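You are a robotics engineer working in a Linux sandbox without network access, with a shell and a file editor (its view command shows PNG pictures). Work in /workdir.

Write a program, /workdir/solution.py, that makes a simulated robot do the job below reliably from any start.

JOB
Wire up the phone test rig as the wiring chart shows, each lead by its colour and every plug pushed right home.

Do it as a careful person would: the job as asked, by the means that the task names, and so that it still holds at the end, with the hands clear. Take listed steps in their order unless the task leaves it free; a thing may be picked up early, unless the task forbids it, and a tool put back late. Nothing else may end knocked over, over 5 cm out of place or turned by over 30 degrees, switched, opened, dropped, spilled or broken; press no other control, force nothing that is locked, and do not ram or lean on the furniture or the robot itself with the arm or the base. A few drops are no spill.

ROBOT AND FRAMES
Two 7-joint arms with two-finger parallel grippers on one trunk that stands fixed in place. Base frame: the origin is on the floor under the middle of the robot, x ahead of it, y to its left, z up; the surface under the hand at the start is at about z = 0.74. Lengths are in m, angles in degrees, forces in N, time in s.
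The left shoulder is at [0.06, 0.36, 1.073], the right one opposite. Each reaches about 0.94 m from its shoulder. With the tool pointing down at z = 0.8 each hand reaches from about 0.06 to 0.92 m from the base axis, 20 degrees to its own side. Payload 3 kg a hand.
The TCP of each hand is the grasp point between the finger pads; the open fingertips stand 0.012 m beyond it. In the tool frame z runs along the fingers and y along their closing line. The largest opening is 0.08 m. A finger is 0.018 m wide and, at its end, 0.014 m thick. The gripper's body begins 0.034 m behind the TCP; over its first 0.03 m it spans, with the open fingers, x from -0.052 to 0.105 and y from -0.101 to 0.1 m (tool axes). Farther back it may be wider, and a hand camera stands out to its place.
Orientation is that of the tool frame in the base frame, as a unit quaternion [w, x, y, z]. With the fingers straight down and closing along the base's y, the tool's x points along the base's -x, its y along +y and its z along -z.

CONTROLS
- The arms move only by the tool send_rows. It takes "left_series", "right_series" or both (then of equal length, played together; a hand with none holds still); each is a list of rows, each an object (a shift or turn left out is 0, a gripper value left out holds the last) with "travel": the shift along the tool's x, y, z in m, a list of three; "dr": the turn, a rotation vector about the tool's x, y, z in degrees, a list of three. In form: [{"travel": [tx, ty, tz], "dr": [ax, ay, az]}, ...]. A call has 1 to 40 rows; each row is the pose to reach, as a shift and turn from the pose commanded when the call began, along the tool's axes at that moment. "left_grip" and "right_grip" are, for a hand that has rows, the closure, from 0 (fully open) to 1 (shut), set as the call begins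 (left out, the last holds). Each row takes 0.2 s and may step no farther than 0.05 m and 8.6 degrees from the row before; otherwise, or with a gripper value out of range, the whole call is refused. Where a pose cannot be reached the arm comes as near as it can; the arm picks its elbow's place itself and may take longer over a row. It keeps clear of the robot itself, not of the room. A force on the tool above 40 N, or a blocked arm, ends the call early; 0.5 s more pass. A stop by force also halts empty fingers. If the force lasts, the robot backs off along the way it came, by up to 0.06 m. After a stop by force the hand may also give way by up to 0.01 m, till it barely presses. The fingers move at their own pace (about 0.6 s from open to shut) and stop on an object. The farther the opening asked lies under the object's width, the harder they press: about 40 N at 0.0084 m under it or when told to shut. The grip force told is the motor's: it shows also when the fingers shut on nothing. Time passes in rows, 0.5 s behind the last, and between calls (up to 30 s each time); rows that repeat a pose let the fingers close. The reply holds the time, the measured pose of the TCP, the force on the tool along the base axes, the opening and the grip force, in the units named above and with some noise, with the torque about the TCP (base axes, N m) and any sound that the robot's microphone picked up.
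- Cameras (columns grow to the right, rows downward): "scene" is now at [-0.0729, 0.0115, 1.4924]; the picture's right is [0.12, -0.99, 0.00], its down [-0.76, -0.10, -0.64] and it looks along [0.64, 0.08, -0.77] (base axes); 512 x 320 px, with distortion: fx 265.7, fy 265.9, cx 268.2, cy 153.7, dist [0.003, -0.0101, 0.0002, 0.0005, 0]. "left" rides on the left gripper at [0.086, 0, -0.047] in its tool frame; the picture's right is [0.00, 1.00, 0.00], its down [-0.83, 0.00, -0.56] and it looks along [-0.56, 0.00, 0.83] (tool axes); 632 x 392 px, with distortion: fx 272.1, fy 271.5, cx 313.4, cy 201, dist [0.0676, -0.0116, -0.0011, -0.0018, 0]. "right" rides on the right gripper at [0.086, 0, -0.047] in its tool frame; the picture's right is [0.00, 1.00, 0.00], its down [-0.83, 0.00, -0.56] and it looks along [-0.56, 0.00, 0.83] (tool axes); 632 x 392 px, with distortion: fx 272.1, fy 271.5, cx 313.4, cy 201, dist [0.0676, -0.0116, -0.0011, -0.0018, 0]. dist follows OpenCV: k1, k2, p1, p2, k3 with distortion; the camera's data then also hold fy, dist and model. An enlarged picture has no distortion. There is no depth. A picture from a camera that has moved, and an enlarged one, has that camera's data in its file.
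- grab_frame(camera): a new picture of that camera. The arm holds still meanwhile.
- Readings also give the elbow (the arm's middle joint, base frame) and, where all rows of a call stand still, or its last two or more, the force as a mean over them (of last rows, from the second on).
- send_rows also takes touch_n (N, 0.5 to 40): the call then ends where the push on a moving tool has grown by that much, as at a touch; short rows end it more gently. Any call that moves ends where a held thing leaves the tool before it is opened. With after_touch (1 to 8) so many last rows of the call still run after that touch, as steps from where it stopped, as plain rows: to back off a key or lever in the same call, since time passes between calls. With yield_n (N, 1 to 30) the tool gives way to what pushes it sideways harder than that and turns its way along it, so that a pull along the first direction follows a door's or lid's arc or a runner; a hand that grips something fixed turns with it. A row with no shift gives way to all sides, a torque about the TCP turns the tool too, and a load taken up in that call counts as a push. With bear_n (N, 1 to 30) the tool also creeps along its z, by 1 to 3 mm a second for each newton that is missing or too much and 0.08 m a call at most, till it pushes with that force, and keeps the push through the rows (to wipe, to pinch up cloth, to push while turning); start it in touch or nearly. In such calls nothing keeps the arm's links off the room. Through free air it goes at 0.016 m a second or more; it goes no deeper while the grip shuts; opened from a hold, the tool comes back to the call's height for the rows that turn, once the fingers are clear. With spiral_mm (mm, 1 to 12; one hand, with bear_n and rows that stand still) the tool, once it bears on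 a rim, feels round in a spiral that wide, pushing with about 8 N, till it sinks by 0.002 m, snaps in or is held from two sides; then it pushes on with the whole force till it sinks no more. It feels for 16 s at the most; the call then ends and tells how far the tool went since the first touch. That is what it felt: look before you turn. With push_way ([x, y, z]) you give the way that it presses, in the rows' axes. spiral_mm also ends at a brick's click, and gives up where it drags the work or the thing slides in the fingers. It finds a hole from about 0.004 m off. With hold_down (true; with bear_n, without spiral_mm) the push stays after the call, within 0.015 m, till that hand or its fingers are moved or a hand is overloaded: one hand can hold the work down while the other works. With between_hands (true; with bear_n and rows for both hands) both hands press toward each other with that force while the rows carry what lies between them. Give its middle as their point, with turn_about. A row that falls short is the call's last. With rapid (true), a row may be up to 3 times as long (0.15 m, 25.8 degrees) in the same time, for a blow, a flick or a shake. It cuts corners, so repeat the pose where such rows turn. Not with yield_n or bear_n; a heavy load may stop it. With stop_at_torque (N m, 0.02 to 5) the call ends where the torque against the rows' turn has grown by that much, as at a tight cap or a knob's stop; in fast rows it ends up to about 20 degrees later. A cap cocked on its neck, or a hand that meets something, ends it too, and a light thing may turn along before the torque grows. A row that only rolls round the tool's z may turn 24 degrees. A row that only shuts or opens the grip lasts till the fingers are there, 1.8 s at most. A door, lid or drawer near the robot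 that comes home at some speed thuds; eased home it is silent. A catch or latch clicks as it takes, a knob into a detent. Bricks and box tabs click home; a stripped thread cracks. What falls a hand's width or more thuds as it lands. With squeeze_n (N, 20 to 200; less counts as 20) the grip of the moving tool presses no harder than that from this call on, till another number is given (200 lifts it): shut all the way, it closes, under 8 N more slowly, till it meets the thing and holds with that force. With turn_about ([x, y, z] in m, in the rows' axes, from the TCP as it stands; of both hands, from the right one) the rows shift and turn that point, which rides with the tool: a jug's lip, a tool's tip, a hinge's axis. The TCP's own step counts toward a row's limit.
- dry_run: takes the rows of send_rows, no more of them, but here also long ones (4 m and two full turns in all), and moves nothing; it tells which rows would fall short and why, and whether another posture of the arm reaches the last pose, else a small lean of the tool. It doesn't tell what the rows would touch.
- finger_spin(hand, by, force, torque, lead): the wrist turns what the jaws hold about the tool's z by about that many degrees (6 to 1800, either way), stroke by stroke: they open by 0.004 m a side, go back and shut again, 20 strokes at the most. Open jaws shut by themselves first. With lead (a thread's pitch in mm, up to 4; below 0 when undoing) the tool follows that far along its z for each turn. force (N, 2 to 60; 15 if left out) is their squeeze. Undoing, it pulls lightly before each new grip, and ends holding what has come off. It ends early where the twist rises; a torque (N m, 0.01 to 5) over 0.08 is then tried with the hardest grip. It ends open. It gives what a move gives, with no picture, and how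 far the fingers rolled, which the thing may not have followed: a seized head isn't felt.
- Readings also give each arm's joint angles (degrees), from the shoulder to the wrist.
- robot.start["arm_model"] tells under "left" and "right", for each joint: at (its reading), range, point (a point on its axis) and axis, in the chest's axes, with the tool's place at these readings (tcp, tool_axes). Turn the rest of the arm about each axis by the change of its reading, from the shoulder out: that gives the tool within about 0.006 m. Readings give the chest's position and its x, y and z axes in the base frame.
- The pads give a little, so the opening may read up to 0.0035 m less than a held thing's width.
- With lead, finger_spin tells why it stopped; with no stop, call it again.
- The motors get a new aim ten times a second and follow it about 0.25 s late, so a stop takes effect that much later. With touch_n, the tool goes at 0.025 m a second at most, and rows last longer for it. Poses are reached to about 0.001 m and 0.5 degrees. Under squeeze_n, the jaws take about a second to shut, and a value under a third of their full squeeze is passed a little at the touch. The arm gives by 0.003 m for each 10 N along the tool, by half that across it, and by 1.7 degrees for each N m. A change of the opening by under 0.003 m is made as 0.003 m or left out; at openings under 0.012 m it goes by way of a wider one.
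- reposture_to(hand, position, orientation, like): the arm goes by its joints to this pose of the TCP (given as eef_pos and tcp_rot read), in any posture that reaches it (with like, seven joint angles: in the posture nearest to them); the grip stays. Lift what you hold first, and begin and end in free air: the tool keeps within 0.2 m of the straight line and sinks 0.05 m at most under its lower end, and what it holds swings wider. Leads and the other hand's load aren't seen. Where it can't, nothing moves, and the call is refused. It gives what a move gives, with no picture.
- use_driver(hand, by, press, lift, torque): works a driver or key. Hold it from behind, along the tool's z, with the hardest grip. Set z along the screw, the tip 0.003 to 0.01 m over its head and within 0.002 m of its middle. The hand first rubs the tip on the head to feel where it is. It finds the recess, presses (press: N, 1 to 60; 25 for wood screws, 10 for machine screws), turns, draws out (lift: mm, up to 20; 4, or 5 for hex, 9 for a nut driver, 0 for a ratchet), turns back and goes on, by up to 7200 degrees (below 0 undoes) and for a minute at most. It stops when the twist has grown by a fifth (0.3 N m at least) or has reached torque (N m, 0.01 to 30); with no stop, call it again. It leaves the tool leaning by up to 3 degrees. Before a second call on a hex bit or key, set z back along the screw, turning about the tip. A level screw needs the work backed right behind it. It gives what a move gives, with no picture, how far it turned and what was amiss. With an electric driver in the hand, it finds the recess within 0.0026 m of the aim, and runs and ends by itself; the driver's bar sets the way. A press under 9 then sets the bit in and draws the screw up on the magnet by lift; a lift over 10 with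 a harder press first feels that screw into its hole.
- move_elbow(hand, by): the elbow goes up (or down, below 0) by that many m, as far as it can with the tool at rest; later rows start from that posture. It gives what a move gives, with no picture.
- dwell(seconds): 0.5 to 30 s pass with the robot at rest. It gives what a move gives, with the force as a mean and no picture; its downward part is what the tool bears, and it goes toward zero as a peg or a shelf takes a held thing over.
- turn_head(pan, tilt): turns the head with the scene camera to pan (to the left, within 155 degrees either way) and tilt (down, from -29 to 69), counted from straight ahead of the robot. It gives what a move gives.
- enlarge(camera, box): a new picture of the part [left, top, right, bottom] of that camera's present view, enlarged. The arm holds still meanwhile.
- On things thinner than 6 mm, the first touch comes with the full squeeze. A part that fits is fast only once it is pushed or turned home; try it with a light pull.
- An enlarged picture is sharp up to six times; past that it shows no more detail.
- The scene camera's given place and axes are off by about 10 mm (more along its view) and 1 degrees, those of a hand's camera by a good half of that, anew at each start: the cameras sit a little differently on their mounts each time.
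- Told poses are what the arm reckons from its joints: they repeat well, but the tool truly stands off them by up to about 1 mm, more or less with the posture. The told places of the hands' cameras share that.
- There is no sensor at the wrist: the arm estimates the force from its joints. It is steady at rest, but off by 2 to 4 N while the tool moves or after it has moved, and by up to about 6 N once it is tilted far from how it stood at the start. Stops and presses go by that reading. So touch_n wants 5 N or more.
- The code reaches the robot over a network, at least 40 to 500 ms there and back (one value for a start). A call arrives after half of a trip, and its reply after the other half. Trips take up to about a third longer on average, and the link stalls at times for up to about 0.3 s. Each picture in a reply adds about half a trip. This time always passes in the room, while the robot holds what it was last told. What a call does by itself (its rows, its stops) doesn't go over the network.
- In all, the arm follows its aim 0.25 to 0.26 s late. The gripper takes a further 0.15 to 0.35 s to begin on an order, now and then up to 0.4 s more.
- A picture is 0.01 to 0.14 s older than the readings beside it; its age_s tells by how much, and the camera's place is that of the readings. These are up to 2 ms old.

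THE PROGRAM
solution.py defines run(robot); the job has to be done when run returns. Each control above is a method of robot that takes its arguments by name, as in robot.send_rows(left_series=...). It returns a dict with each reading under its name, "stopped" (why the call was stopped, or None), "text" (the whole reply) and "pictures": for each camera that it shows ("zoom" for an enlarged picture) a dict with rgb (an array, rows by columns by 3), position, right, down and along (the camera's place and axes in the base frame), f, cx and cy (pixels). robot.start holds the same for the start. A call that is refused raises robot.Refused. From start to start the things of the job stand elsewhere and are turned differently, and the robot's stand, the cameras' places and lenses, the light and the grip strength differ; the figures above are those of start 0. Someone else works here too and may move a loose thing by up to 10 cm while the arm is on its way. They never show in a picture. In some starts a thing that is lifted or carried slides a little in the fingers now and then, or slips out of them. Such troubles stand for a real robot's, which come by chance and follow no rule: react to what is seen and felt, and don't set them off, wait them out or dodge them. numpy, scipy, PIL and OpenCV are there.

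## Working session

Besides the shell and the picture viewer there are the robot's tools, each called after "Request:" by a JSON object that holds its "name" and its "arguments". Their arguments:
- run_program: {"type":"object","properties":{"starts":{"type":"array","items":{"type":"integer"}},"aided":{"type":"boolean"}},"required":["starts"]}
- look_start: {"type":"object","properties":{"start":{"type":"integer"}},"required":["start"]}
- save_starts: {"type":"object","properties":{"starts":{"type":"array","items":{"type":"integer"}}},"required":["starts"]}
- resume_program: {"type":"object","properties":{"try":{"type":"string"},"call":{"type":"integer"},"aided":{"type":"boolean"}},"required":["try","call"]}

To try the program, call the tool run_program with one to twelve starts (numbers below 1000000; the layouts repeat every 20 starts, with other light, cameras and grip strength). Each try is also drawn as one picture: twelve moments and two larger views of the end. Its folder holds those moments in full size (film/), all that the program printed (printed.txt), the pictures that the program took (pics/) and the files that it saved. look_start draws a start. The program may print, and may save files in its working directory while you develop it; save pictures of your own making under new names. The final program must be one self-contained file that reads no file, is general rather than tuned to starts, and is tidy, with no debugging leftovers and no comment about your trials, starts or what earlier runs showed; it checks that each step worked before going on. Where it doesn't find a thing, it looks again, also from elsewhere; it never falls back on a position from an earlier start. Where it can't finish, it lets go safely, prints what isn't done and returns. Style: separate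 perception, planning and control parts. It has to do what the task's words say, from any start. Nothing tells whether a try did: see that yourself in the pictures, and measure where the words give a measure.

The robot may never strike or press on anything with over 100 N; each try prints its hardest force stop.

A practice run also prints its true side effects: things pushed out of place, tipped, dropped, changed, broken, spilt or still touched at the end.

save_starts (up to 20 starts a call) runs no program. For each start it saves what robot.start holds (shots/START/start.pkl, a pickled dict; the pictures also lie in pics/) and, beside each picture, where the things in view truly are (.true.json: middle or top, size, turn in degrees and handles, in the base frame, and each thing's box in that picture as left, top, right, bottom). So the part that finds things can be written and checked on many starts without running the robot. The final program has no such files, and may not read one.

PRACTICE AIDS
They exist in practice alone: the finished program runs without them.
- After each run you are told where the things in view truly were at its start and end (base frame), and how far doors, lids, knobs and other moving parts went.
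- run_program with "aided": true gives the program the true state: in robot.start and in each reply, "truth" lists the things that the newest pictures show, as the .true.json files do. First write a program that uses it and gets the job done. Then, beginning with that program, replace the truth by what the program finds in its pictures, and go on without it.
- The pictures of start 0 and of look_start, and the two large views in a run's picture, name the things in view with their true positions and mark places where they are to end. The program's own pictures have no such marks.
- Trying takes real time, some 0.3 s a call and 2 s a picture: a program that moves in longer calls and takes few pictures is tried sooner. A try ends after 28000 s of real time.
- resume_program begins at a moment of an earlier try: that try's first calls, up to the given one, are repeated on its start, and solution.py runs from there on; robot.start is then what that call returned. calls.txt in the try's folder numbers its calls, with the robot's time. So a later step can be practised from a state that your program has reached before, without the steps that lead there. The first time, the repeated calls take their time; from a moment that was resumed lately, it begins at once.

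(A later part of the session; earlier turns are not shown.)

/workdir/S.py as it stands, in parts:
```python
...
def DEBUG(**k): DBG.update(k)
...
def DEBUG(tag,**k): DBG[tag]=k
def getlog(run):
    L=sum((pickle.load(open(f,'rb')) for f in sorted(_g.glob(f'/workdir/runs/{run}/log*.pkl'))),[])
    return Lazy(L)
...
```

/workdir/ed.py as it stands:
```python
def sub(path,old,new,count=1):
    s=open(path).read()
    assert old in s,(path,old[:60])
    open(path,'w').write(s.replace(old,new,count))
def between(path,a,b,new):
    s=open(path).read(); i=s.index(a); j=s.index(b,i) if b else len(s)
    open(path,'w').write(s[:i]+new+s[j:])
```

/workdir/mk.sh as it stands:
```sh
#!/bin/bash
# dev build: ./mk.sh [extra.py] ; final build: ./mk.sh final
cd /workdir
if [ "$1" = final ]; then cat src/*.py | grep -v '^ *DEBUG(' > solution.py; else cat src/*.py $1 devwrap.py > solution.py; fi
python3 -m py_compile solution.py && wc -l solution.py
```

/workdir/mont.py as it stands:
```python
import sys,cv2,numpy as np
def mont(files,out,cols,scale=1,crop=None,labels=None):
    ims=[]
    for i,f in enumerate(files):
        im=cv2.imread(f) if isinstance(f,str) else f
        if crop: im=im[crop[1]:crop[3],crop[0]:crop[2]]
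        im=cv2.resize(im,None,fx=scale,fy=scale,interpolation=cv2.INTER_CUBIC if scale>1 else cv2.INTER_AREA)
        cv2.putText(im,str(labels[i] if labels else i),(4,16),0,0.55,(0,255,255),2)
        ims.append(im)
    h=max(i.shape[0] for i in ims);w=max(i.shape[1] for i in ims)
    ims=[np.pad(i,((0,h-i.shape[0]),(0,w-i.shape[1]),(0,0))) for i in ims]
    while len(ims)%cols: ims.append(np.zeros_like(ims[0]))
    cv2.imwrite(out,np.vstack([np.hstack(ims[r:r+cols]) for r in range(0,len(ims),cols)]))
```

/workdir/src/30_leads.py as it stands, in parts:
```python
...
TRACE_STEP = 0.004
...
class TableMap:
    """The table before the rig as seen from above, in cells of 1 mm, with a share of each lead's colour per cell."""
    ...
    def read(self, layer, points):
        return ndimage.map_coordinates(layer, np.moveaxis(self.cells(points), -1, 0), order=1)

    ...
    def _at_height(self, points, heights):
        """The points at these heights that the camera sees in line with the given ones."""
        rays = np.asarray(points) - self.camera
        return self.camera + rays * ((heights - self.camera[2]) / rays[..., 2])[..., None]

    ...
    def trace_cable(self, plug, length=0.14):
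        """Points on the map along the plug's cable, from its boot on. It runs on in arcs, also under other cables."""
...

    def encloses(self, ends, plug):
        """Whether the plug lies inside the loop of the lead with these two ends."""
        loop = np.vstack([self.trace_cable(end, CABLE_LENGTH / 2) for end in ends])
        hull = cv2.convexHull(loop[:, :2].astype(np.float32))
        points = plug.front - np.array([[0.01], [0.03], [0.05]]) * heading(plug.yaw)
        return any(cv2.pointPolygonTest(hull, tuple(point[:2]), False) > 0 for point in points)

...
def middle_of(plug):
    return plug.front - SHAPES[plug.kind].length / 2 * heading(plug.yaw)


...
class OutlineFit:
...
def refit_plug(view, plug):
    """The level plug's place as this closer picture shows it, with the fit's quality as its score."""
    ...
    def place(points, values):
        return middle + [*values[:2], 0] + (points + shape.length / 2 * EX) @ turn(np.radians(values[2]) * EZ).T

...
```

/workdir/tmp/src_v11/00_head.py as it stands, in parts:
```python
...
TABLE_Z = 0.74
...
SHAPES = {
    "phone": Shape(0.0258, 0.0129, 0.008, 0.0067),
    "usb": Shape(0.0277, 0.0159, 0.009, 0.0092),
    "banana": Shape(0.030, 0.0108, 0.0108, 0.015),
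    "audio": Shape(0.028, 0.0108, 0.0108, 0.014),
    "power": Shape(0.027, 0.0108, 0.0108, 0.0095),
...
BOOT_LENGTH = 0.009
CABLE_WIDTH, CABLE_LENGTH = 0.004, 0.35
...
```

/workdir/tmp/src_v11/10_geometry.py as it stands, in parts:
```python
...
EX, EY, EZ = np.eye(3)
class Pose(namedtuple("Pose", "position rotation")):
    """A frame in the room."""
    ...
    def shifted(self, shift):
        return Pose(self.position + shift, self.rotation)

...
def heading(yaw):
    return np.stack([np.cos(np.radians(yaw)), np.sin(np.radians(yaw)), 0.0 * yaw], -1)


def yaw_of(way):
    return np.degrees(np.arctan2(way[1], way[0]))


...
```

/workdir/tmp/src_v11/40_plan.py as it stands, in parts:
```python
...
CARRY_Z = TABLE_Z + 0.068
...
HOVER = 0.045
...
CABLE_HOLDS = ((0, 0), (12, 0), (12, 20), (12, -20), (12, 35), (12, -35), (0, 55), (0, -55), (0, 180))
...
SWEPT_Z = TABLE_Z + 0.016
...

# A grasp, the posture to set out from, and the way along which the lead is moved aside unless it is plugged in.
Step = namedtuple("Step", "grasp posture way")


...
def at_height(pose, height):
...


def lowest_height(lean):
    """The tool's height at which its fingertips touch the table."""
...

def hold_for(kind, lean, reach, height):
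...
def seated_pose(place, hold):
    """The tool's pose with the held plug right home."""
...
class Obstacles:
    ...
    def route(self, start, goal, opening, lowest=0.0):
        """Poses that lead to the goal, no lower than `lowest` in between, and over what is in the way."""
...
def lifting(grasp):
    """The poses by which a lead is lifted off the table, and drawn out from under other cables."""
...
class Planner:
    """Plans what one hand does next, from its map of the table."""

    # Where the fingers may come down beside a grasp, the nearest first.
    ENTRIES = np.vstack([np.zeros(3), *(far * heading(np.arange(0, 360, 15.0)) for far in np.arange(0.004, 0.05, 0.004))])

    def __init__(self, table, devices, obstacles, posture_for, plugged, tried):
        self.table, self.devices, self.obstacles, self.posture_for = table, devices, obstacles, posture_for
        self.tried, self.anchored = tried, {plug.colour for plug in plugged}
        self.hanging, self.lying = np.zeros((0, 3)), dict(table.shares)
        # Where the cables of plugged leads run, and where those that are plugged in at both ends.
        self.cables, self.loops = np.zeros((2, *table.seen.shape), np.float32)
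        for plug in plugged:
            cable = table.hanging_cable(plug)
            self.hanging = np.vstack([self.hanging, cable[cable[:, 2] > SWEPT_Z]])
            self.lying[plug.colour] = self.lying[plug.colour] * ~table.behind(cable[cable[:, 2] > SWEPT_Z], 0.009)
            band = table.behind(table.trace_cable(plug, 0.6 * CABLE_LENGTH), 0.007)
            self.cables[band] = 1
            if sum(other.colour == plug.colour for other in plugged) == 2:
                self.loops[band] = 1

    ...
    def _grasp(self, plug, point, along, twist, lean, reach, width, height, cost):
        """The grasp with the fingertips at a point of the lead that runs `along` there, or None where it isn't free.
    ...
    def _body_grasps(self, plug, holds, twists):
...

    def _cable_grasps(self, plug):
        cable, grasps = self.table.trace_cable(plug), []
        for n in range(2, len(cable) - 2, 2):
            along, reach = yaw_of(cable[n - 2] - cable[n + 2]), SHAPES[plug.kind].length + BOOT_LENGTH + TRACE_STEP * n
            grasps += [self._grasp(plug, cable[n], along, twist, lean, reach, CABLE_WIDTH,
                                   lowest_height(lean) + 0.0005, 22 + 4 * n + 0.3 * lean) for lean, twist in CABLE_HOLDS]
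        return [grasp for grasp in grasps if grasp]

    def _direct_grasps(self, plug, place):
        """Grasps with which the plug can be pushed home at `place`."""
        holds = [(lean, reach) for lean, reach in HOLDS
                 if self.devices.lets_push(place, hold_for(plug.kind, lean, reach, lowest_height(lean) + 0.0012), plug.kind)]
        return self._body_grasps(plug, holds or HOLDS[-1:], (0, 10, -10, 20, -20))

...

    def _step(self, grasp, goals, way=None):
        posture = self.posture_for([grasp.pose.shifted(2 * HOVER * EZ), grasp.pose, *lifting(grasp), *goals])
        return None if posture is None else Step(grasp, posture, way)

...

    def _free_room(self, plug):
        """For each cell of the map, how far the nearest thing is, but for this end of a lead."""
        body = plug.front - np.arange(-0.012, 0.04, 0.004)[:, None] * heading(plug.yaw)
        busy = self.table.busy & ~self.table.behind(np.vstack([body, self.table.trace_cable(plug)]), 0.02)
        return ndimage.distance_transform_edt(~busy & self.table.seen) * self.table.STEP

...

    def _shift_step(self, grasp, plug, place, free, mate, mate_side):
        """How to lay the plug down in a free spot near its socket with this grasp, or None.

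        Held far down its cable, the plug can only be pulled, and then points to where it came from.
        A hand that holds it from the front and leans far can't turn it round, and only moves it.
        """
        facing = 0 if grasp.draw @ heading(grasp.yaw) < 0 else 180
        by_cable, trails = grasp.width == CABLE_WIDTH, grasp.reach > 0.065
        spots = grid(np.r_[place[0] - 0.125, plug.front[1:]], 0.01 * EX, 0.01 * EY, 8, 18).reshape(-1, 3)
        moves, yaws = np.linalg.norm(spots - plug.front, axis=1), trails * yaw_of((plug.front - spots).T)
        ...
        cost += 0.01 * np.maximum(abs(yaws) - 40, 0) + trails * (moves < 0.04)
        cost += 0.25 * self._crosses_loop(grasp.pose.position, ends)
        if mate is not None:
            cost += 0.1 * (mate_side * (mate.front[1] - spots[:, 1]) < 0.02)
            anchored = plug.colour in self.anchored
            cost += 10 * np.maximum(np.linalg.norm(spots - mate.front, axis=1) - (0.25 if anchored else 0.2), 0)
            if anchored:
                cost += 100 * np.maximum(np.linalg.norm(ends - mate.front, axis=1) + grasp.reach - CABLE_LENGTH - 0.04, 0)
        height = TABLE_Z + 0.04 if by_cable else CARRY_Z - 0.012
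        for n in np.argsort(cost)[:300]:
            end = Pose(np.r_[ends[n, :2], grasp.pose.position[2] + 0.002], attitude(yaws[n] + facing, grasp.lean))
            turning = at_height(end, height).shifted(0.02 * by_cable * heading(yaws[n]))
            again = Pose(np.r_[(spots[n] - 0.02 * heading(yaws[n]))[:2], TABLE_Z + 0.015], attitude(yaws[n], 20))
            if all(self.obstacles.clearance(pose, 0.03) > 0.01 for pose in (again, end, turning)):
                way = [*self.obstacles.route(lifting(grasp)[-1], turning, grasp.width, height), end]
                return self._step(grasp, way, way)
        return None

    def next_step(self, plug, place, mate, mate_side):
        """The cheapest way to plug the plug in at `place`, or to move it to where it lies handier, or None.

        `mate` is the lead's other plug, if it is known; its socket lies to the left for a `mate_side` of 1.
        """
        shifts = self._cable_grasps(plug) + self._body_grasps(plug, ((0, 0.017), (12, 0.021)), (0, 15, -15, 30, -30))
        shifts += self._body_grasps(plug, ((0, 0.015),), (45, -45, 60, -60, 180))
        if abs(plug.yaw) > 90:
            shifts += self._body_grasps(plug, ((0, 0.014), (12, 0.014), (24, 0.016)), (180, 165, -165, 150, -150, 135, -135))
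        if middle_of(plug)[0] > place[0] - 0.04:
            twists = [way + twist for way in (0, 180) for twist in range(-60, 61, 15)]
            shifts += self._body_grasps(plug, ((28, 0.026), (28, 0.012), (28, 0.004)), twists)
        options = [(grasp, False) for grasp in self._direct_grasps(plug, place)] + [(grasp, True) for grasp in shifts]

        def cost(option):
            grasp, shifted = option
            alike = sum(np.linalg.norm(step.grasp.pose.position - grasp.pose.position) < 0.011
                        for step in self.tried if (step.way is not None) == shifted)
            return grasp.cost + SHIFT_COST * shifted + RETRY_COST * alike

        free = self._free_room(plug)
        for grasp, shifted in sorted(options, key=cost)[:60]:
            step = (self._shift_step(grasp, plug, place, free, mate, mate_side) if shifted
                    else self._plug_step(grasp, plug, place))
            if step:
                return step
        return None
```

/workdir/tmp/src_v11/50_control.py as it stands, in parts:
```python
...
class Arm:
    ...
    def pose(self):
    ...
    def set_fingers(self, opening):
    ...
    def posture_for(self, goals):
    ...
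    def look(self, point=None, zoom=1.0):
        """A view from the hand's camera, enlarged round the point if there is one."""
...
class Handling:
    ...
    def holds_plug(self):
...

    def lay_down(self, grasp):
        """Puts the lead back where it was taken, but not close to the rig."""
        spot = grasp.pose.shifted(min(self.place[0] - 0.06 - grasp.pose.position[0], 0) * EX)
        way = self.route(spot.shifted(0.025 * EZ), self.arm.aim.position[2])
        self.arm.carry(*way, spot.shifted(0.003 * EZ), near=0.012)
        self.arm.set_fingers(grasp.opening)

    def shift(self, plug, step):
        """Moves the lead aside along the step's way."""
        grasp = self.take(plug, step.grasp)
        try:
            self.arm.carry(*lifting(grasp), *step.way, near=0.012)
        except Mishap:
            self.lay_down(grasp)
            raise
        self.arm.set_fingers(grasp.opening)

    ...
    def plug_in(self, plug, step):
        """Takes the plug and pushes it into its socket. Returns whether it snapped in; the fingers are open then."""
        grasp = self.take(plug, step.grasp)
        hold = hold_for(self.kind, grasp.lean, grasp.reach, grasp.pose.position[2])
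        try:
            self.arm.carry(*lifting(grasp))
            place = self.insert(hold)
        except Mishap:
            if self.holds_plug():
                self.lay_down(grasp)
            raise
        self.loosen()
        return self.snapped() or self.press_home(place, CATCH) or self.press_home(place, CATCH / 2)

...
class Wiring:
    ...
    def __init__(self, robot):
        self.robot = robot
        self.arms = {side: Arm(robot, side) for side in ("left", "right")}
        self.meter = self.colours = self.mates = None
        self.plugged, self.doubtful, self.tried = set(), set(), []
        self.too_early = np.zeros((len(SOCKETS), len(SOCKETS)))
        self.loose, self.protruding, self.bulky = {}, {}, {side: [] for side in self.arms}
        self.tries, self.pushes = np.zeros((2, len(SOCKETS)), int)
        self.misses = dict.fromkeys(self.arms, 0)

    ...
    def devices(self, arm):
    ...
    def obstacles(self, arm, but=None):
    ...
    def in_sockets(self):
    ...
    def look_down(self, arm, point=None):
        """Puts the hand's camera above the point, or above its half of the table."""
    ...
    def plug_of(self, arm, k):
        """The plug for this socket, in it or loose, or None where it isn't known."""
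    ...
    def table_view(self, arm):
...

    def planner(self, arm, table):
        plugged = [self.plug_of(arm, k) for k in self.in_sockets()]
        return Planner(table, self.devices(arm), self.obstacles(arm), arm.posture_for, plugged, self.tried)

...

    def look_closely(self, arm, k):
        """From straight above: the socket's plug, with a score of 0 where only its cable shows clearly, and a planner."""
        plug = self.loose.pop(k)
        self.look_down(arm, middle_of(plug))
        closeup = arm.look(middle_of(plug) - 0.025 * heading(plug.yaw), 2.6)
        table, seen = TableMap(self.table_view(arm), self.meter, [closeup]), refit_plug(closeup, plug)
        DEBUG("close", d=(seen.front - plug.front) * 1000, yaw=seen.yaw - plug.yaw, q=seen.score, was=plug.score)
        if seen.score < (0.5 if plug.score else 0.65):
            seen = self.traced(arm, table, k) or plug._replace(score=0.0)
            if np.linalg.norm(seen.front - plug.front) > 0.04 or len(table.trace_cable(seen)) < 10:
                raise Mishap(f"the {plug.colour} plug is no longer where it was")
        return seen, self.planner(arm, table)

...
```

```bash
cd /workdir && cat t25.py; python3 t25.py 033_start90:160,8 033_start90:193,8 033_start90:264,8 2>&1 | tail -5 | cut -c1-250
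```

```text
# replay the planner on logged close looks: t25.py RUN:p,k:p,k ...   (p = the table view of the close look)
from S import *
import sys
COL='blue blue red black red black white yellow white green green yellow'.split()
st=pickle.load(open('shots/0/start.pkl','rb'))
def planner_of(l,closeups=()):
    S=l['sockets']; meter=S.mean(0)-np.mean([s.offset for s in SOCKETS])*EY
    v=View(l['pic'],l['mount']); ks=l.get('ins') or []
    v.hide(*[Pose(*l['pose']).place(box_points(*b)) for b in finger_boxes(l['gap'],0.002)],*[box_points(*plugged_box(S[j],SOCKETS[j].kind,0.002)) for j in ks])
    t=TableMap(v,meter,closeups)
    K=Kinematics(st,l['cam']); j0=l['joints'] if 'joints' in l else K.follow(K.rest,K.forward(K.rest)[0].path_to([Pose(*l['pose'])]))[0]
    bulky=sum((l.get('bulky') or {}).values(),[])
    ob=Obstacles(device_boxes(S)+bulky+[standing_box(a,b,b[2]) for a,b in [plugged_box(S[j],SOCKETS[j].kind) for j in ks]])
    return t,Planner(t,Obstacles(device_boxes(S)),ob,lambda g:K.best_posture(j0,g),[Plug(COL[j],SOCKETS[j].kind,S[j],0,1) for j in ks],[]),ks,S
def draw(t,pl,step,centre=None):
    Z=2; im=cv2.resize(np.ascontiguousarray(t.rgb[:,:,::-1]),None,fx=Z,fy=Z,interpolation=cv2.INTER_CUBIC); px=lambda p:tuple(int(a*Z+Z/2) for a in t.cells(p)[::-1])
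    for p in pl.hanging: cv2.circle(im,px(p),1,(255,0,255),-1)
    if step:
        g=step.grasp
        for pose,o,col in [(g.pose,g.opening,(0,255,255))]+([(step.way[-1],g.opening,(255,255,0))] if step.way else [])+([(g.pose.shifted(g.entry),0,(0,128,255))] if g.entry is not None else []):
            for b in finger_boxes(o):
                q=pose.place(box_points(*b)); q=q[q[:,2]<np.median(q[:,2])]; cv2.polylines(im,[cv2.convexHull(np.array([px(p) for p in q]))],True,col,1)
    return im[:250*Z,(330-125)*Z:(330+125)*Z]
def replay(L,n,k):
    l=L[n]; c=L[n-1]; cv=View(c['pic'],c['mount']); t,pl,ks,S=planner_of(l,[cv]); plug=refit_plug(cv,Plug(*c['plug']))
    if plug.score<0.5: plug=Plug(*c['plug'])._replace(score=0.0)
    mate=[j for j in range(12) if COL[j]==COL[k] and j!=k][0]; t0=time.time()
    step=pl.next_step(plug,S[k],Plug(COL[mate],SOCKETS[mate].kind,S[mate],0,1) if mate in ks else None,np.sign(k-mate))
    print(n,k,f'q{plug.score:.2f}',step and (np.round([*step.grasp[1:6],step.grasp.cost],3),step.grasp.entry,step.grasp.blockers,step.way and step.way[-1].position),round(time.time()-t0,1))
    im=draw(t,pl,step); cv2.putText(im,f'p{n} k{k}',(5,490),0,0.6,(255,255,255),2); return im
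def sheet(ims,cols=3):
    cols=min(cols,len(ims))
    while len(ims)%cols: ims.append(0*ims[0])
    cv2.imwrite('tmp/a.png',np.vstack([np.hstack(ims[i:i+cols]) for i in range(0,len(ims),cols)]))
if __name__=='__main__':
    ims=[]
    for a in sys.argv[1:]:
        run,*items=a.split(':'); L=getlog(run)
        for it in items: ims.append(replay(L,*map(int,it.split(','))))
    sheet(ims)
160 8 q0.74 (array([-53.832,   0.   ,   0.051,   0.004,   0.013,  39.325]), None, set(), array([ 0.4484, -0.2195,  0.7537])) 1.0
193 8 q0.69 (array([-45.788,   0.   ,   0.051,   0.004,   0.013,  38.118]), None, set(), array([ 0.4384, -0.2159,  0.7537])) 1.2
264 8 q0.73 (array([-41.799,   0.   ,   0.051,   0.004,   0.013,  38.   ]), None, set(), array([ 0.4384, -0.2168,  0.7537])) 1.1
```

View /workdir/tmp/a.png

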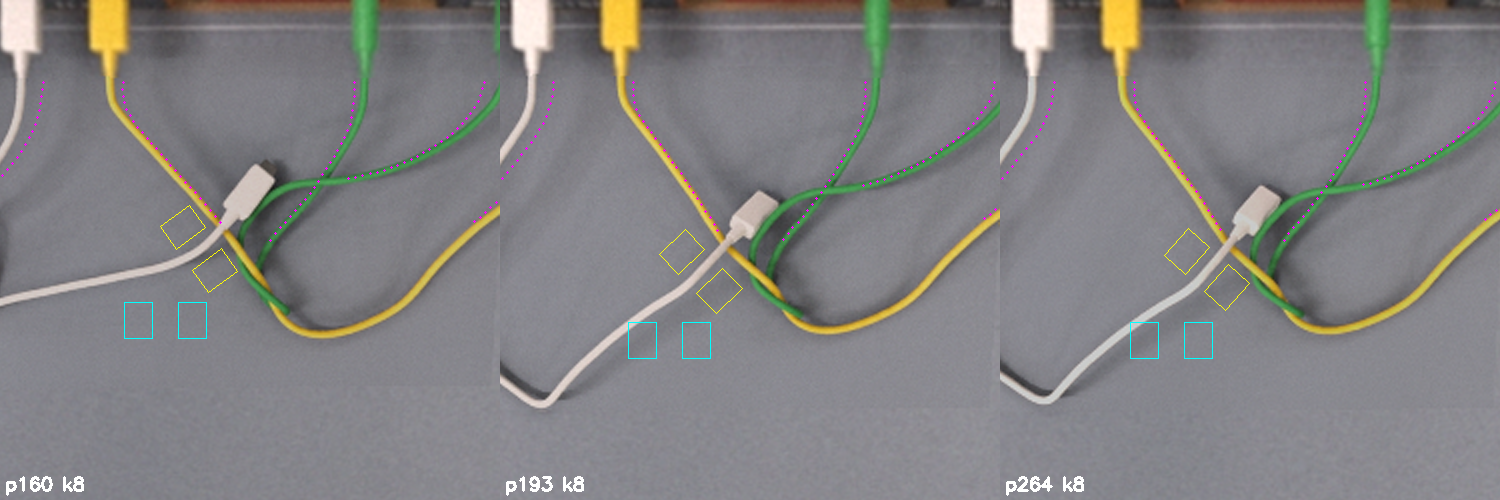

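```bash
cd /workdir && python3 - <<'E'
from ed import *
f='src/30_leads.py'
sub(f,'''    def encloses(self, ends, plug):''','''    def loose_cable(self, plug, other=None):
        """Points along the cable of a loose plug. With another map, seen from aside, they have their true heights."""
        path = self.trace_cable(plug)
        if other is None:
            return path
        heights = TABLE_Z + np.arange(0, 0.05, 0.001)
        fits = [other.read(other.shares[plug.colour], other._at_height(self._at_height(path, height), self.HEIGHT))
                for height in heights]
        fits = ndimage.gaussian_filter(fits, (4, 1.5), mode="nearest") - 3 * heights[:, None]
        return self._at_height(path, heights[fits.argmax(0)])

    def encloses(self, ends, plug):''')
f='src/40_plan.py'
sub(f,'''# A grasp, the posture to set out from, and the way along which the lead is moved aside unless it is plugged in.
Step = namedtuple("Step", "grasp posture way")''','''# A grasp, the posture to set out from, and the way along which the lead is moved aside unless it is plugged in.
# A plug that doesn't get into its socket is laid down at `spot`.
Step = namedtuple("Step", "grasp posture way spot")''')
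sub(f,'''    """Plans what one hand does next, from its map of the table."""''','''    """Plans what one hand does next, from its map of the table. A second map, if there is one, shows heights."""''')
sub(f,'''plugged, tried):
        self.table, self.devices, self.obstacles, self.posture_for = table, devices, obstacles, posture_for
        self.tried, self.anchored = tried, {plug.colour for plug in plugged}''','''plugged, tried, second=None):
        self.table, self.second, self.devices, self.obstacles = table, second, devices, obstacles
        self.posture_for, self.tried, self.anchored = posture_for, tried, {plug.colour for plug in plugged}''')
between(f,"    def _cable_grasps(self, plug):","    def _direct_grasps",'''    def _cable_grasps(self, plug, cable):
        grasps = []
        for n in range(2, len(cable) - 2, 2):
            along, reach = yaw_of(cable[n - 2] - cable[n + 2]), SHAPES[plug.kind].length + BOOT_LENGTH + TRACE_STEP * n
            raised = max(cable[n, 2] - TABLE_Z - 0.008, 0.0005)
            grasps += [self._grasp(plug, cable[n], along, twist, lean, reach, CABLE_WIDTH,
                                   lowest_height(lean) + raised, 22 + 4 * n + 0.3 * lean) for lean, twist in CABLE_HOLDS]
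        return [grasp for grasp in grasps if grasp]

''')
between(f,"    def _step(self, grasp, goals, way=None):","    def _free_room",'''    def _step(self, grasp, goals, way, spot):
        posture = self.posture_for([grasp.pose.shifted(2 * HOVER * EZ), grasp.pose, *lifting(grasp), *goals])
        return None if posture is None else Step(grasp, posture, way, spot)

    def _plug_step(self, grasp, plug, place, way_aside):
        height = grasp.pose.position[2]
        seat = seated_pose(place, hold_for(plug.kind, grasp.lean, grasp.reach, height))
        goals = [at_height(grasp.pose, CARRY_Z), seat.shifted(-0.03 * EX), seat, seat.shifted(0.07 * EZ)]
        return self._step(grasp, goals, None, at_height(way_aside[-1], height) if way_aside else grasp.pose)

''')
sub(f,'''    def _shift_step(self, grasp, plug, place, free, mate, mate_side):
        """How to lay the plug down in a free spot near its socket with this grasp, or None.''','''    def _way_aside(self, grasp, plug, place, free, mate, mate_side):
        """The poses by which this grasp lays the plug down in a free spot near its socket, or None.''')
sub(f,"end = Pose(np.r_[ends[n, :2], grasp.pose.position[2] + 0.002], attitude","end = Pose(np.r_[ends[n, :2], lowest_height(grasp.lean) + 0.003], attitude")
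sub(f,"height = TABLE_Z + 0.04 if by_cable else CARRY_Z - 0.012","height = grasp.pose.position[2] + 0.028 if by_cable else CARRY_Z - 0.012")
sub(f,'''                way = [*self.obstacles.route(lifting(grasp)[-1], turning, grasp.width, height), end]
                return self._step(grasp, way, way)
''','''                return [*self.obstacles.route(lifting(grasp)[-1], turning, grasp.width, height), end]
''')
sub(f,'''        shifts = self._cable_grasps(plug) + self._body_grasps(''','''        cable = self.table.loose_cable(plug, self.second)
        if len(cable) > 6 and cable[:4, 2].min() > SWEPT_Z:
            plug = plug._replace(score=0.0)
        shifts = self._cable_grasps(plug, cable) + self._body_grasps(''')
sub(f,'''its socket lies to the left for a `mate_side` of 1.
''','''its socket lies to the left for a `mate_side` of 1.
        A plug that hangs on other cables is taken by its own cable.
''')
sub(f,'''            step = (self._shift_step(grasp, plug, place, free, mate, mate_side) if shifted
                    else self._plug_step(grasp, plug, place))
''','''            way = self._way_aside(grasp, plug, place, free, mate, mate_side)
            step = way and self._step(grasp, way, way, None) if shifted else self._plug_step(grasp, plug, place, way)
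''')
f='src/50_control.py'
sub(f,'''    def lay_down(self, grasp):
        """Puts the lead back where it was taken, but not close to the rig."""
        spot = grasp.pose.shifted(min(self.place[0] - 0.06 - grasp.pose.position[0], 0) * EX)
''','''    def lay_down(self, spot, opening):
        """Puts the lead down there, but not close to the rig."""
        spot = spot.shifted(min(self.place[0] - 0.06 - spot.position[0], 0) * EX)
''')
sub(f,'''near=0.012)
        self.arm.set_fingers(grasp.opening)

    def shift''','''near=0.012)
        self.arm.set_fingers(opening)

    def shift''')
sub(f,'''        except Mishap:
            self.lay_down(grasp)
''','''        except Mishap:
            self.lay_down(grasp.pose, grasp.opening)
''')
sub(f,'''            if self.holds_plug():
                self.lay_down(grasp)
''','''            if self.holds_plug():
                arrived = np.linalg.norm(self.arm.pose.position - self.place) < 0.07
                self.lay_down(step.spot if arrived else grasp.pose, grasp.opening)
''')
sub(f,'''    def planner(self, arm, table):
        plugged = [self.plug_of(arm, k) for k in self.in_sockets()]
        return Planner(table, self.devices(arm), self.obstacles(arm), arm.posture_for, plugged, self.tried)''','''    def planner(self, arm, table, second=None):
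        plugged = [self.plug_of(arm, k) for k in self.in_sockets()]
        return Planner(table, self.devices(arm), self.obstacles(arm), arm.posture_for, plugged, self.tried, second)''')
between(f,"    def look_closely(self, arm, k):","        DEBUG(\"close\"",'''    def map_round(self, arm, plug, aside=0.0):
        """A map of the table from above the plug, or from that far beside it, and the enlarged picture in it."""
        across = heading(plug.yaw + (90 if plug.yaw > 0 else -90))
        self.look_down(arm, middle_of(plug) + aside * across)
        closeup = arm.look(middle_of(plug) - 0.025 * heading(plug.yaw), 2.6)
        return TableMap(self.table_view(arm), self.meter, [closeup]), closeup

    def look_closely(self, arm, k):
        """The socket's plug, with a score of 0 where only its cable shows clearly, and a planner.

        After a mishap the lead may not lie flat, so it is also looked at from aside.
        """
        plug = self.loose.pop(k)
        second = self.map_round(arm, plug, 0.09)[0] if k in self.troubled else None
        table, closeup = self.map_round(arm, plug)
        seen = refit_plug(closeup, plug)
''')
sub(f,"        return seen, self.planner(arm, table)","        return seen, self.planner(arm, table, second)")
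sub(f,"self.plugged, self.doubtful, self.tried = set(), set(), []","self.plugged, self.doubtful, self.troubled, self.tried = set(), set(), set(), []")
E
grep -n "self.tries" src/50_control.py
```

```text
369:        self.tries, self.pushes = np.zeros((2, len(SOCKETS)), int)
569:        costs += 0.3 * np.maximum(self.tries - 2, 0)
576:        self.tries[k] += 1
```

```bash
cd /workdir && python3 - <<'E'
from ed import *
f='src/50_control.py'
sub(f,"self.plugged, self.doubtful, self.troubled, self.tried = set(), set(), set(), []","self.plugged, self.doubtful, self.tried = set(), set(), []")
sub(f,"if k in self.troubled else None","if self.tries[k] > 1 else None")
sub(f,"After a mishap the lead may not lie flat, so it is also looked at from aside.","A lead that has been handled before may not lie flat, so it is also looked at from aside.")
f='src/40_plan.py'
sub(f,"""        if len(cable) > 6 and""","""        DEBUG("heights", z=self.second and np.rint(1000 * (cable[::3, 2] - TABLE_Z)).astype(int).tolist())
        if len(cable) > 6 and""")
E
cat tmp/face.py | head -40; cat mkres2.py | head -40; grep -n 'p15[0-9] ' runs/033_start90/out.txt | cut -c1-140 | head -20; sed -n '505,516p' runs/033_start90/calls.txt | cut -c1-100
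```

```text
# practice set-up: lay one plug along a device's face, then let the program get it plugged in
def run(robot):
    w=Wiring(robot)
    for arm in w.arms.values(): w.park(arm)
    w.study_scene(); arm=w.arms['right']; w.calibrate(arm)
    def finish(ks,most):
        for count in range(most):
            try:
                w.survey(arm)
                todo=[k for k in ks if k not in w.plugged]
                if not todo: return count
                w.serve(arm,todo[0])
            except Mishap as m:
                DEBUG("MISHAP", what=str(m)); w.let_go(arm)
    for k,yaw,dx,dy in ((11,50,0.020,-0.040),(6,-10,0.036,0.0)):
        try:
            P=arm.sockets[k]; s=np.sign(yaw)
            for stage in (0,1):
                w.survey(arm); plug,pl=w.look_closely(arm,k)
                g=min(pl._body_grasps(plug,((28,0.012),) if stage else ((0,0.014),),(180*stage,)),key=lambda g:g.cost); z=g.pose.position[2]+0.002
                if stage: way=[Pose(np.array([P[0]-dx,P[1]+dy,z]),attitude(yaw,28))]
                else: way=[Pose(np.array([P[0]-0.13,P[1]+dy-0.03*s,z+up]),attitude(y,0)) for up,y in ((0.03,-70*s),(0.03,yaw-180*s),(0,yaw-180*s))]
                step=pl._step(g,way,way)
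                if step is None: raise ValueError('no posture')
                arm.take_posture(step.posture)
                h=Handling(arm,k,w.colours[k],w.devices(arm),w.obstacles(arm,k),[]); h.shift(plug,step); h.rise()
        except (Mishap,ValueError) as m:
            print('setup',k,m); w.let_go(arm)
        print(k,finish([k],8))
    w.park(arm)
# mkres2.py RUN BODYFILE : harness for the end state of a final-build run, recalibrated from its pictures
from S import *
import sys,base64,zlib,glob
run=sys.argv[1]
st=pickle.load(open(f'shots/{run.split("start")[1]}/start.pkl','rb'))
st['pictures']={k:{**v,'rgb':np.zeros(v['rgb'].shape,bool)} for k,v in st['pictures'].items()}; st.pop('truth',None)
fs=[f[:-5] for f in sorted(glob.glob(f'runs/{run}/pics/*.json'), key=lambda f:int(f.split('/')[-1].split('_')[0]))]
scene=[f for f in fs if 'scene' in f][-1]; meter=find_meter(View(load(scene))); i=fs.index(scene)+2
j=[n for n,f in enumerate(fs) if n>i and 'left' in f.split('/')[-1]][0]
cal={'right':calibrate([load(f) for f in fs[i:i+5]],meter),'left':calibrate([load(f) for f in fs[j-5:j]],meter)}
open('res.py','w').write(f'''
import pickle,base64,zlib
def run(robot):
    st,cal=pickle.loads(zlib.decompress(base64.b64decode({base64.b64encode(zlib.compress(pickle.dumps((st,cal))))!r})))
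    robot.start={{**st,**robot.start,'pictures':st['pictures']}}
    w=Wiring(robot); w.colours='blue blue red black red black white yellow white green green yellow'.split()
    w.mates=[next(n for n,o in enumerate(w.colours) if o==c and n!=k) for k,c in enumerate(w.colours)]
    for side,a in w.arms.items(): a.mount,a.sockets=cal[side]; a.kinematics=Kinematics(st,side)
    w.meter=a.sockets.mean(0)-np.mean([s.offset for s in SOCKETS])*EY; w.plugged=set(range(12))
    w.study_scene=lambda:None; w.calibrate=lambda a:None
'''+open(sys.argv[2]).read())
325:1037s c503 p150 survey side=left loose=[8] early=[(8, 3, 0.25), (8, 5, 0.25)] bulky=[([-0.081,  0.281,  0.414]), ([-0.12 ,  0.299,  0.41
326:1037s c503 p150 costs c=[inf inf inf inf inf inf inf inf 0.4 inf inf inf]
327:1044s c506 p151 seat colour=white kind=phone shift=[-1.9 -1.5] q=0.1589
328:1044s c508 p153 plug colour=white q={'phone': 0.78} at=[ 0.5236 -0.2687] yaw=-41.08 coarse=0.8736
329:1044s c508 p153 survey side=right loose=[8] early=[] bulky=[]
330:1044s c508 p153 costs c=[inf inf inf inf inf inf inf inf 0.3 inf inf inf]
331:1049s c511 p155 close d=[-1.0291 -0.81    0.    ] yaw=3.305 q=0.708 was=0.7808
332:1049s c511 p155 posture room=27 same=True
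333:1049s c511 p155 STEP k=8 shift=[ 0.4243 -0.2015  0.7537] grasp=((-69.46), (0.0), (0.067), (0.004), (0.013), (57.669)) entry=None draw=0.
334:1061s c514 p155 gripped gap=0 force=[-0.1  0.4 -1.6] err=[ 0.5937 -0.0573  0.5   ]
335:1063s c515 p155 MISHAP what=the fingers didn't close on the white lead alone
336:1076s c519 p156 seat colour=white kind=phone shift=[ 0.38   -0.5057] q=0.1787
337:1076s c521 p158 plug colour=white q={'phone': 0.78} at=[ 0.5238 -0.2686] yaw=-41.01 coarse=0.8734
338:1076s c521 p158 survey side=right loose=[8] early=[] bulky=[]
339:1076s c521 p158 costs c=[inf inf inf inf inf inf inf inf 0.6 inf inf inf]
505 1043.8 s send_rows
506 1044.2 s enlarge
507 1044.9 s grab_frame
508 1045.9 s enlarge
509 1048.8 s send_rows
510 1049.3 s enlarge
511 1050.0 s grab_frame
512 1055.5 s send_rows
513 1059.2 s send_rows
514 1061.2 s send_rows
515 1063.2 s send_rows
516 1064.8 s send_rows
```

```bash
cd /workdir && ls shots | tr '\n' ' '; cat mkres.py
```

```text
0 1 10 11 12 13 14 15 16 17 18 19 2 3 4 44 5 6 64 7 78 8 9 # mkres.py RUN PIC : writes res.py, which goes on from the state at that picture; prints the call to resume at
from S import *
import sys,base64,re
run,p=sys.argv[1],int(sys.argv[2]); L=getlog(run); G=[list.__getitem__(L,i) for i in range(len(L))]
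st=pickle.load(open(f'shots/{run.split("start")[1]}/start.pkl','rb'))
st['pictures']={k:{**v,'rgb':np.zeros(v['rgb'].shape,bool)} for k,v in st['pictures'].items()}; st.pop('truth',None)
cal={l['cam']:(l['mount'],l['sockets']) for l in G if l.get('sockets') is not None}
ins=next(G[i]['ins'] for i in range(p,0,-1) if G[i].get('ins') is not None)
import zlib
open('res.py','w').write(f'''
import pickle,base64,zlib
def run(robot):
    st,cal,ins=pickle.loads(zlib.decompress(base64.b64decode({base64.b64encode(zlib.compress(pickle.dumps((st,cal,ins))))!r})))
    robot.start={{**st,**robot.start,'pictures':st['pictures']}}
    w=Wiring(robot); w.colours='blue blue red black red black white yellow white green green yellow'.split()
    w.mates=[next(n for n,o in enumerate(w.colours) if o==c and n!=k) for k,c in enumerate(w.colours)]
    for side,a in w.arms.items(): a.mount,a.sockets=cal[side]; a.kinematics=Kinematics(st,side)
    w.meter=a.sockets.mean(0)-np.mean([s.offset for s in SOCKETS])*EY; w.plugged=set(ins)
    w.study_scene=lambda:None; w.calibrate=lambda a:None
    globals()['MOST_STEPS']={sys.argv[3] if len(sys.argv)>3 else 12}
    w.run(); print('open',set(range(12))-w.plugged)
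''')
print([l[:60] for l in open(f'runs/{run}/calls.txt') if re.search('grab_frame|enlarge',l)][p],ins)
```

Request:
{"name": "save_starts", "arguments": {"starts": [90,150,110,70]}}

```text
shots/90: start.pkl, pics/000_scene.true.json, pics/000_right.true.json, pics/000_left.true.json
shots/150: start.pkl, pics/000_scene.true.json, pics/000_right.true.json, pics/000_left.true.json
shots/110: start.pkl, pics/000_scene.true.json, pics/000_right.true.json, pics/000_left.true.json
shots/70: start.pkl, pics/000_scene.true.json, pics/000_right.true.json, pics/000_left.true.json
```

```bash
cd /workdir && python3 mkres.py 033_start90 155 8 && ./mk.sh res.py
```

```text
511 1050.0 s grab_frame
 [0, 1, 2, 3, 4, 5, 6, 7, 9, 10, 11]
1955 solution.py
```

Request:
{"name": "resume_program", "arguments": {"try": "033_start90", "call": 515, "aided": true}}

```text
start 90: the program ran to its end; ended at 1445 s after 197 calls; force stops 0; side effects: none; picture: runs/035_start90/film.png
truly, at the start (base frame, m): blue lead middle [0.376, 0.188, 0.742]; blue phone plug middle [0.486, 0.204, 0.744], turned -96.0 degrees; blue usb plug middle [0.48, 0.149, 0.744], turned -96.0 degrees; red lead middle [0.415, -0.139, 0.743]; red banana plug middle [0.498, -0.061, 0.745], turned -66.0 degrees; red banana plug middle [0.526, -0.11, 0.745], turned -61.0 degrees; black lead middle [0.411, 0.079, 0.742]; black banana plug middle [0.525, 0.091, 0.745], turned -98.0 degrees; black banana plug middle [0.517, 0.036, 0.745], turned -98.0 degrees; white lead middle [0.334, -0.164, 0.743]; white usb plug middle [0.439, -0.129, 0.745], turned -86.0 degrees; white phone plug middle [0.442, -0.175, 0.745], turned -82.0 degrees; yellow lead middle [0.438, -0.399, 0.743];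 yellow usb plug middle [0.545, -0.402, 0.744], turned -105.0 degrees; yellow power plug middle [0.54, -0.458, 0.745], turned -108.0 degrees; green lead middle [0.398, -0.334, 0.743]
truly, at the end (base frame, m): blue lead middle [0.485, 0.119, 0.76]; blue phone plug middle [0.591, 0.161, 0.776], turned -90.0 degrees; blue usb plug middle [0.591, 0.08, 0.776], turned -90.0 degrees; red lead middle [0.513, -0.076, 0.759]; red banana plug middle [0.593, 0.028, 0.776], turned -90.0 degrees; red banana plug middle [0.593, -0.078, 0.776], turned -90.0 degrees; black lead middle [0.485, -0.064, 0.757]; black banana plug middle [0.593, -0.014, 0.776], turned -90.0 degrees; black banana plug middle [0.593, -0.116, 0.776], turned -90.0 degrees; white lead middle [0.511, -0.176, 0.766]; white usb plug middle [0.591, -0.158, 0.776], turned -92.0 degrees; white phone plug middle [0.591, -0.287, 0.776], turned -91.0 degrees; yellow lead middle [0.5, -0.312, 0.762]; yellow usb plug middle [0.591, -0.198, 0.776], turned -89.0 degrees; yellow power plug middle [0.592, -0.421, 0.776], turned -91.0 degrees; green lead middle [0.508, -0.305, 0.761]
Going on from a new look: the right hand was stopped.
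open set()
```

```bash
cd /workdir && cp tmp/solution_v10_final.py solution.py; ls runs | tail -3; python3 p2.py 60 035_start90; grep -E 'heights|gripped|MISHAP|STEP' runs/035_start90/out.txt | cut -c1-200
```

```text
033_start90
033_start91
035_start90
start90  S8~4(p6,r43,c40)!stop[6] 8~20 0 1 2~12 0 | 1445s
1105s c16 p6 heights z=None
1105s c16 p6 STEP k=8 shift=[ 0.4464 -0.2204  0.7542] grasp=((-70.349), (0.0), (0.043), (0.004), (0.013), (40.402)) entry=[-0.001   0.0039  0.    ] draw=0.026 bl=set() at=[ 0.5091 -0.2704  0.744 ]
1130s c25 p6 gripped gap=0.0011 force=[2.3 0.9 1.9] err=[3.  0.3 4.1]
1142s c28 p6 MISHAP what=the right hand was stopped
1163s c39 p12 heights z=[7, 8, 9, 9, 9, 9, 9, 8, 9, 9, 7, 4]
1163s c39 p12 STEP k=8 shift=None grasp=((-37.2), (16.0), (0.018), (0.013), (0.022), (27.8)) entry=[-0.0052  0.0193  0.    ] draw=0.026 bl=set() at=[ 0.5275 -0.2434  0.744 ]
1186s c49 p14 gripped gap=0.0122 force=[ 0.4  1.7 -1.9] err=[ 0.9735 -0.4972 -0.0469]
1238s c81 p29 STEP k=0 shift=None again=1
1270s c98 p32 STEP k=1 shift=None again=1
1307s c118 p37 heights z=None
1307s c118 p37 STEP k=2 shift=None grasp=((47.932), (24.0), (0.021), (0.011), (0.023), (25.44)) entry=[0.0031 0.0116 0.    ] draw=0.026 bl=set() at=[ 0.5089 -0.001   0.7454]
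1330s c128 p39 gripped gap=0.0099 force=[1.2 0.5 1.5] err=[ 1.0662 -0.6893  0.5077]
1394s c165 p54 STEP k=0 shift=None again=1
```

```bash
cd /workdir && grep -E 'seat|>>|short' runs/035_start90/out.txt | cut -c1-170 | head -60
```

```text
1136s c26 p6   >> stopped=stopped in row 17 (right hand): the held thing left the tool; the commanded pose is now the measured one heard=None
1136s c26 p6 short at=[ 0.466  -0.2206  0.7782] goal=[ 0.4464 -0.2204  0.7542] turn=[0.     0.4584 0.1146] joints=[  1.1  20.1  13.4 148.4 -22.2  12.4  35.3] f=[1.5 1.8 0
1206s c58 p15   >> stopped=None heard=snap
1221s c65 p16 seat colour=white kind=usb shift=[-0.0357  1.1429] q=0.8386
1221s c66 p17 seat colour=yellow kind=usb shift=[0.1786 0.75  ] q=0.8679
1221s c67 p18 seat colour=white kind=phone shift=[0.1057 0.6843] q=0.8564
1221s c68 p19 seat colour=green kind=audio shift=[ 0.0157 -0.0771] q=0.8508
1221s c69 p20 seat colour=green kind=audio shift=[0.1914 0.6129] q=0.8866
1221s c70 p21 seat colour=yellow kind=power shift=[0.0843 0.9643] q=0.8541
1232s c73 p22 seat colour=blue kind=phone shift=[ 0.2514 -0.1586] q=0.8262
1232s c74 p23 seat colour=blue kind=usb shift=[ 0.38   -0.1529] q=0.87
1232s c75 p24 seat colour=red kind=banana shift=[ 1.0229 -0.9629] q=0.198
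1232s c76 p25 seat colour=black kind=banana shift=[ 0.9157 -0.1257] q=0.8232
1232s c77 p26 seat colour=red kind=banana shift=[ 1.0914 -0.5229] q=0.8381
1232s c78 p27 seat colour=black kind=banana shift=[ 1.2 -0.3] q=0.7553
1270s c96 p30 seat colour=blue kind=phone shift=[ 0.2257 -0.0843] q=0.8344
1302s c113 p33 seat colour=blue kind=usb shift=[ 0.38   -0.0957] q=0.8721
1353s c139 p40   >> stopped=None heard=snap
1370s c147 p41 seat colour=blue kind=phone shift=[0.2514 0.0014] q=0.8315
1370s c148 p42 seat colour=blue kind=usb shift=[ 0.4871 -0.0871] q=0.8724
1370s c149 p43 seat colour=red kind=banana shift=[ 0.8943 -0.0586] q=0.8431
1370s c150 p44 seat colour=black kind=banana shift=[ 0.9157 -0.2129] q=0.828
1370s c151 p45 seat colour=red kind=banana shift=[ 1.1343 -0.5943] q=0.8316
1370s c152 p46 seat colour=black kind=banana shift=[ 1.1729 -0.3943] q=0.7358
1381s c155 p47 seat colour=white kind=usb shift=[0.08 0.93] q=0.8077
1381s c156 p48 seat colour=yellow kind=usb shift=[0.3929 0.3214] q=0.8716
1381s c157 p49 seat colour=white kind=phone shift=[0.3414 0.3414] q=0.8372
1381s c158 p50 seat colour=green kind=audio shift=[ 0.2986 -0.22  ] q=0.8685
1381s c159 p51 seat colour=green kind=audio shift=[0.41   0.1086] q=0.8844
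1381s c160 p52 seat colour=yellow kind=power shift=[0.4057 0.3871] q=0.8536
1425s c180 p55 seat colour=blue kind=phone shift=[ 0.4657 -0.03  ] q=0.8171
1429s c183 p57 seat colour=blue kind=phone shift=[ 0.1657 -0.2371] q=0.8184
1429s c184 p58 seat colour=blue kind=usb shift=[ 0.38   -0.2371] q=0.8705
1429s c185 p59 seat colour=red kind=banana shift=[ 0.6114 -0.1971] q=0.8513
1429s c186 p60 seat colour=black kind=banana shift=[ 0.7871 -0.2086] q=0.8258
1429s c187 p61 seat colour=red kind=banana shift=[ 1.0271 -0.4157] q=0.8408
1429s c188 p62 seat colour=black kind=banana shift=[ 1.0014 -0.28  ] q=0.7329
1439s c191 p63 seat colour=white kind=usb shift=[-0.0571  1.0929] q=0.8118
1439s c192 p64 seat colour=yellow kind=usb shift=[0.2857 0.4286] q=0.8773
1439s c193 p65 seat colour=white kind=phone shift=[0.2343 0.4486] q=0.8431
1439s c194 p66 seat colour=green kind=audio shift=[ 0.1914 -0.1271] q=0.8697
1439s c195 p67 seat colour=green kind=audio shift=[0.2986 0.3271] q=0.8839
1439s c196 p68 seat colour=yellow kind=power shift=[0.2129 0.6657] q=0.8493
```

View /workdir/runs/035_start90/film.png

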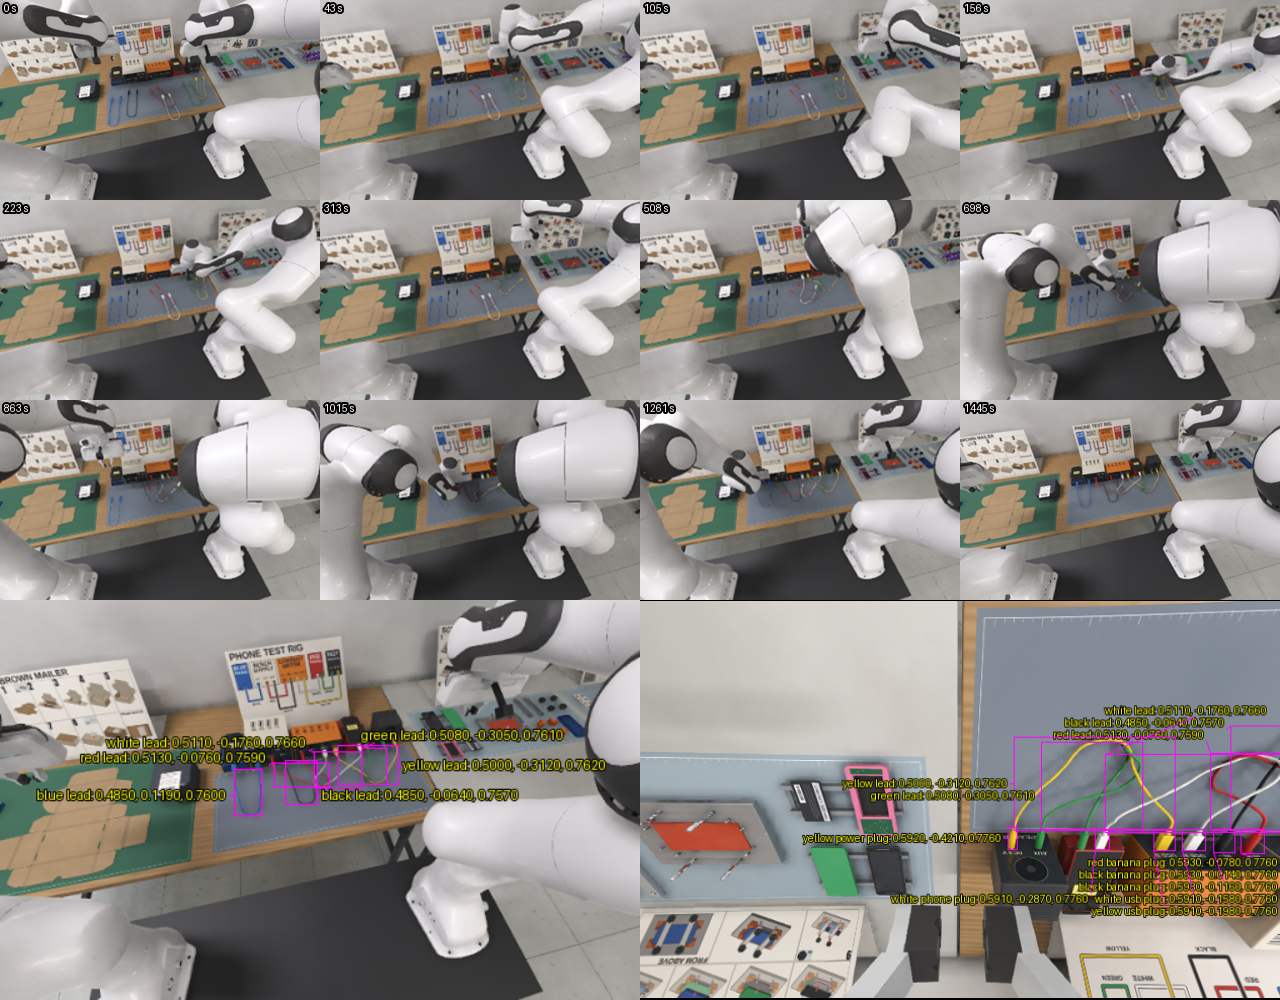

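```bash
cd /workdir && cat > t49.py <<'E'
from S import *
import sys
L=list(getlog(sys.argv[1])); last={}
for n,l in enumerate(L):
    for name in sys.argv[2:]:
        c=[(t['centre'],t.get('tilt')) for t in l['truth'] or [] if t['name']==name]
        for x in c:
            if not any(np.linalg.norm(np.array(x[0])-o)<0.004 for o in last.setdefault(name,[])): print(n,int(l['t']),name,x); last[name].append(np.array(x[0]))
E
python3 t49.py 035_start90 'red banana plug' 'white phone plug' | head -30; head -3 runs/035_start90/out.txt | cut -c1-150
```

```text
0 1081 red banana plug ([0.573, 0.027, 0.748], 78)
0 1081 red banana plug ([0.593, -0.078, 0.776], 90)
0 1081 white phone plug ([0.504, -0.258, 0.764], 102)
7 1154 white phone plug ([0.517, -0.235, 0.746], 90)
15 1196 red banana plug ([0.509, -0.008, 0.748], 79)
15 1196 white phone plug ([0.567, -0.288, 0.774], 90)
16 1221 red banana plug ([0.502, -0.012, 0.747], 80)
16 1221 white phone plug ([0.591, -0.287, 0.776], 89)
40 1339 red banana plug ([0.557, 0.027, 0.769], 88)
41 1370 red banana plug ([0.593, 0.028, 0.776], 90)
1082s c6 p1 plug colour=white q={'phone': 0.65} at=[ 0.5119 -0.2682] yaw=-57.54 coarse=0.6997
1082s c6 p1 survey side=right loose=[8] early=[] bulky=[]
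1092s c9 p2 survey side=left loose=[8] early=[] bulky=[([-0.082,  0.281,  0.414]), ([-0.121,  0.299,  0.414])]
```

```bash
cd /workdir && sed -i "s/w.study_scene=lambda:None;/w.tries+=1; w.study_scene=lambda:None;/" mkres.py && python3 mkres.py 033_start90 155 2 && ./mk.sh res.py
```

```text
511 1050.0 s grab_frame
 [0, 1, 2, 3, 4, 5, 6, 7, 9, 10, 11]
1955 solution.py
```

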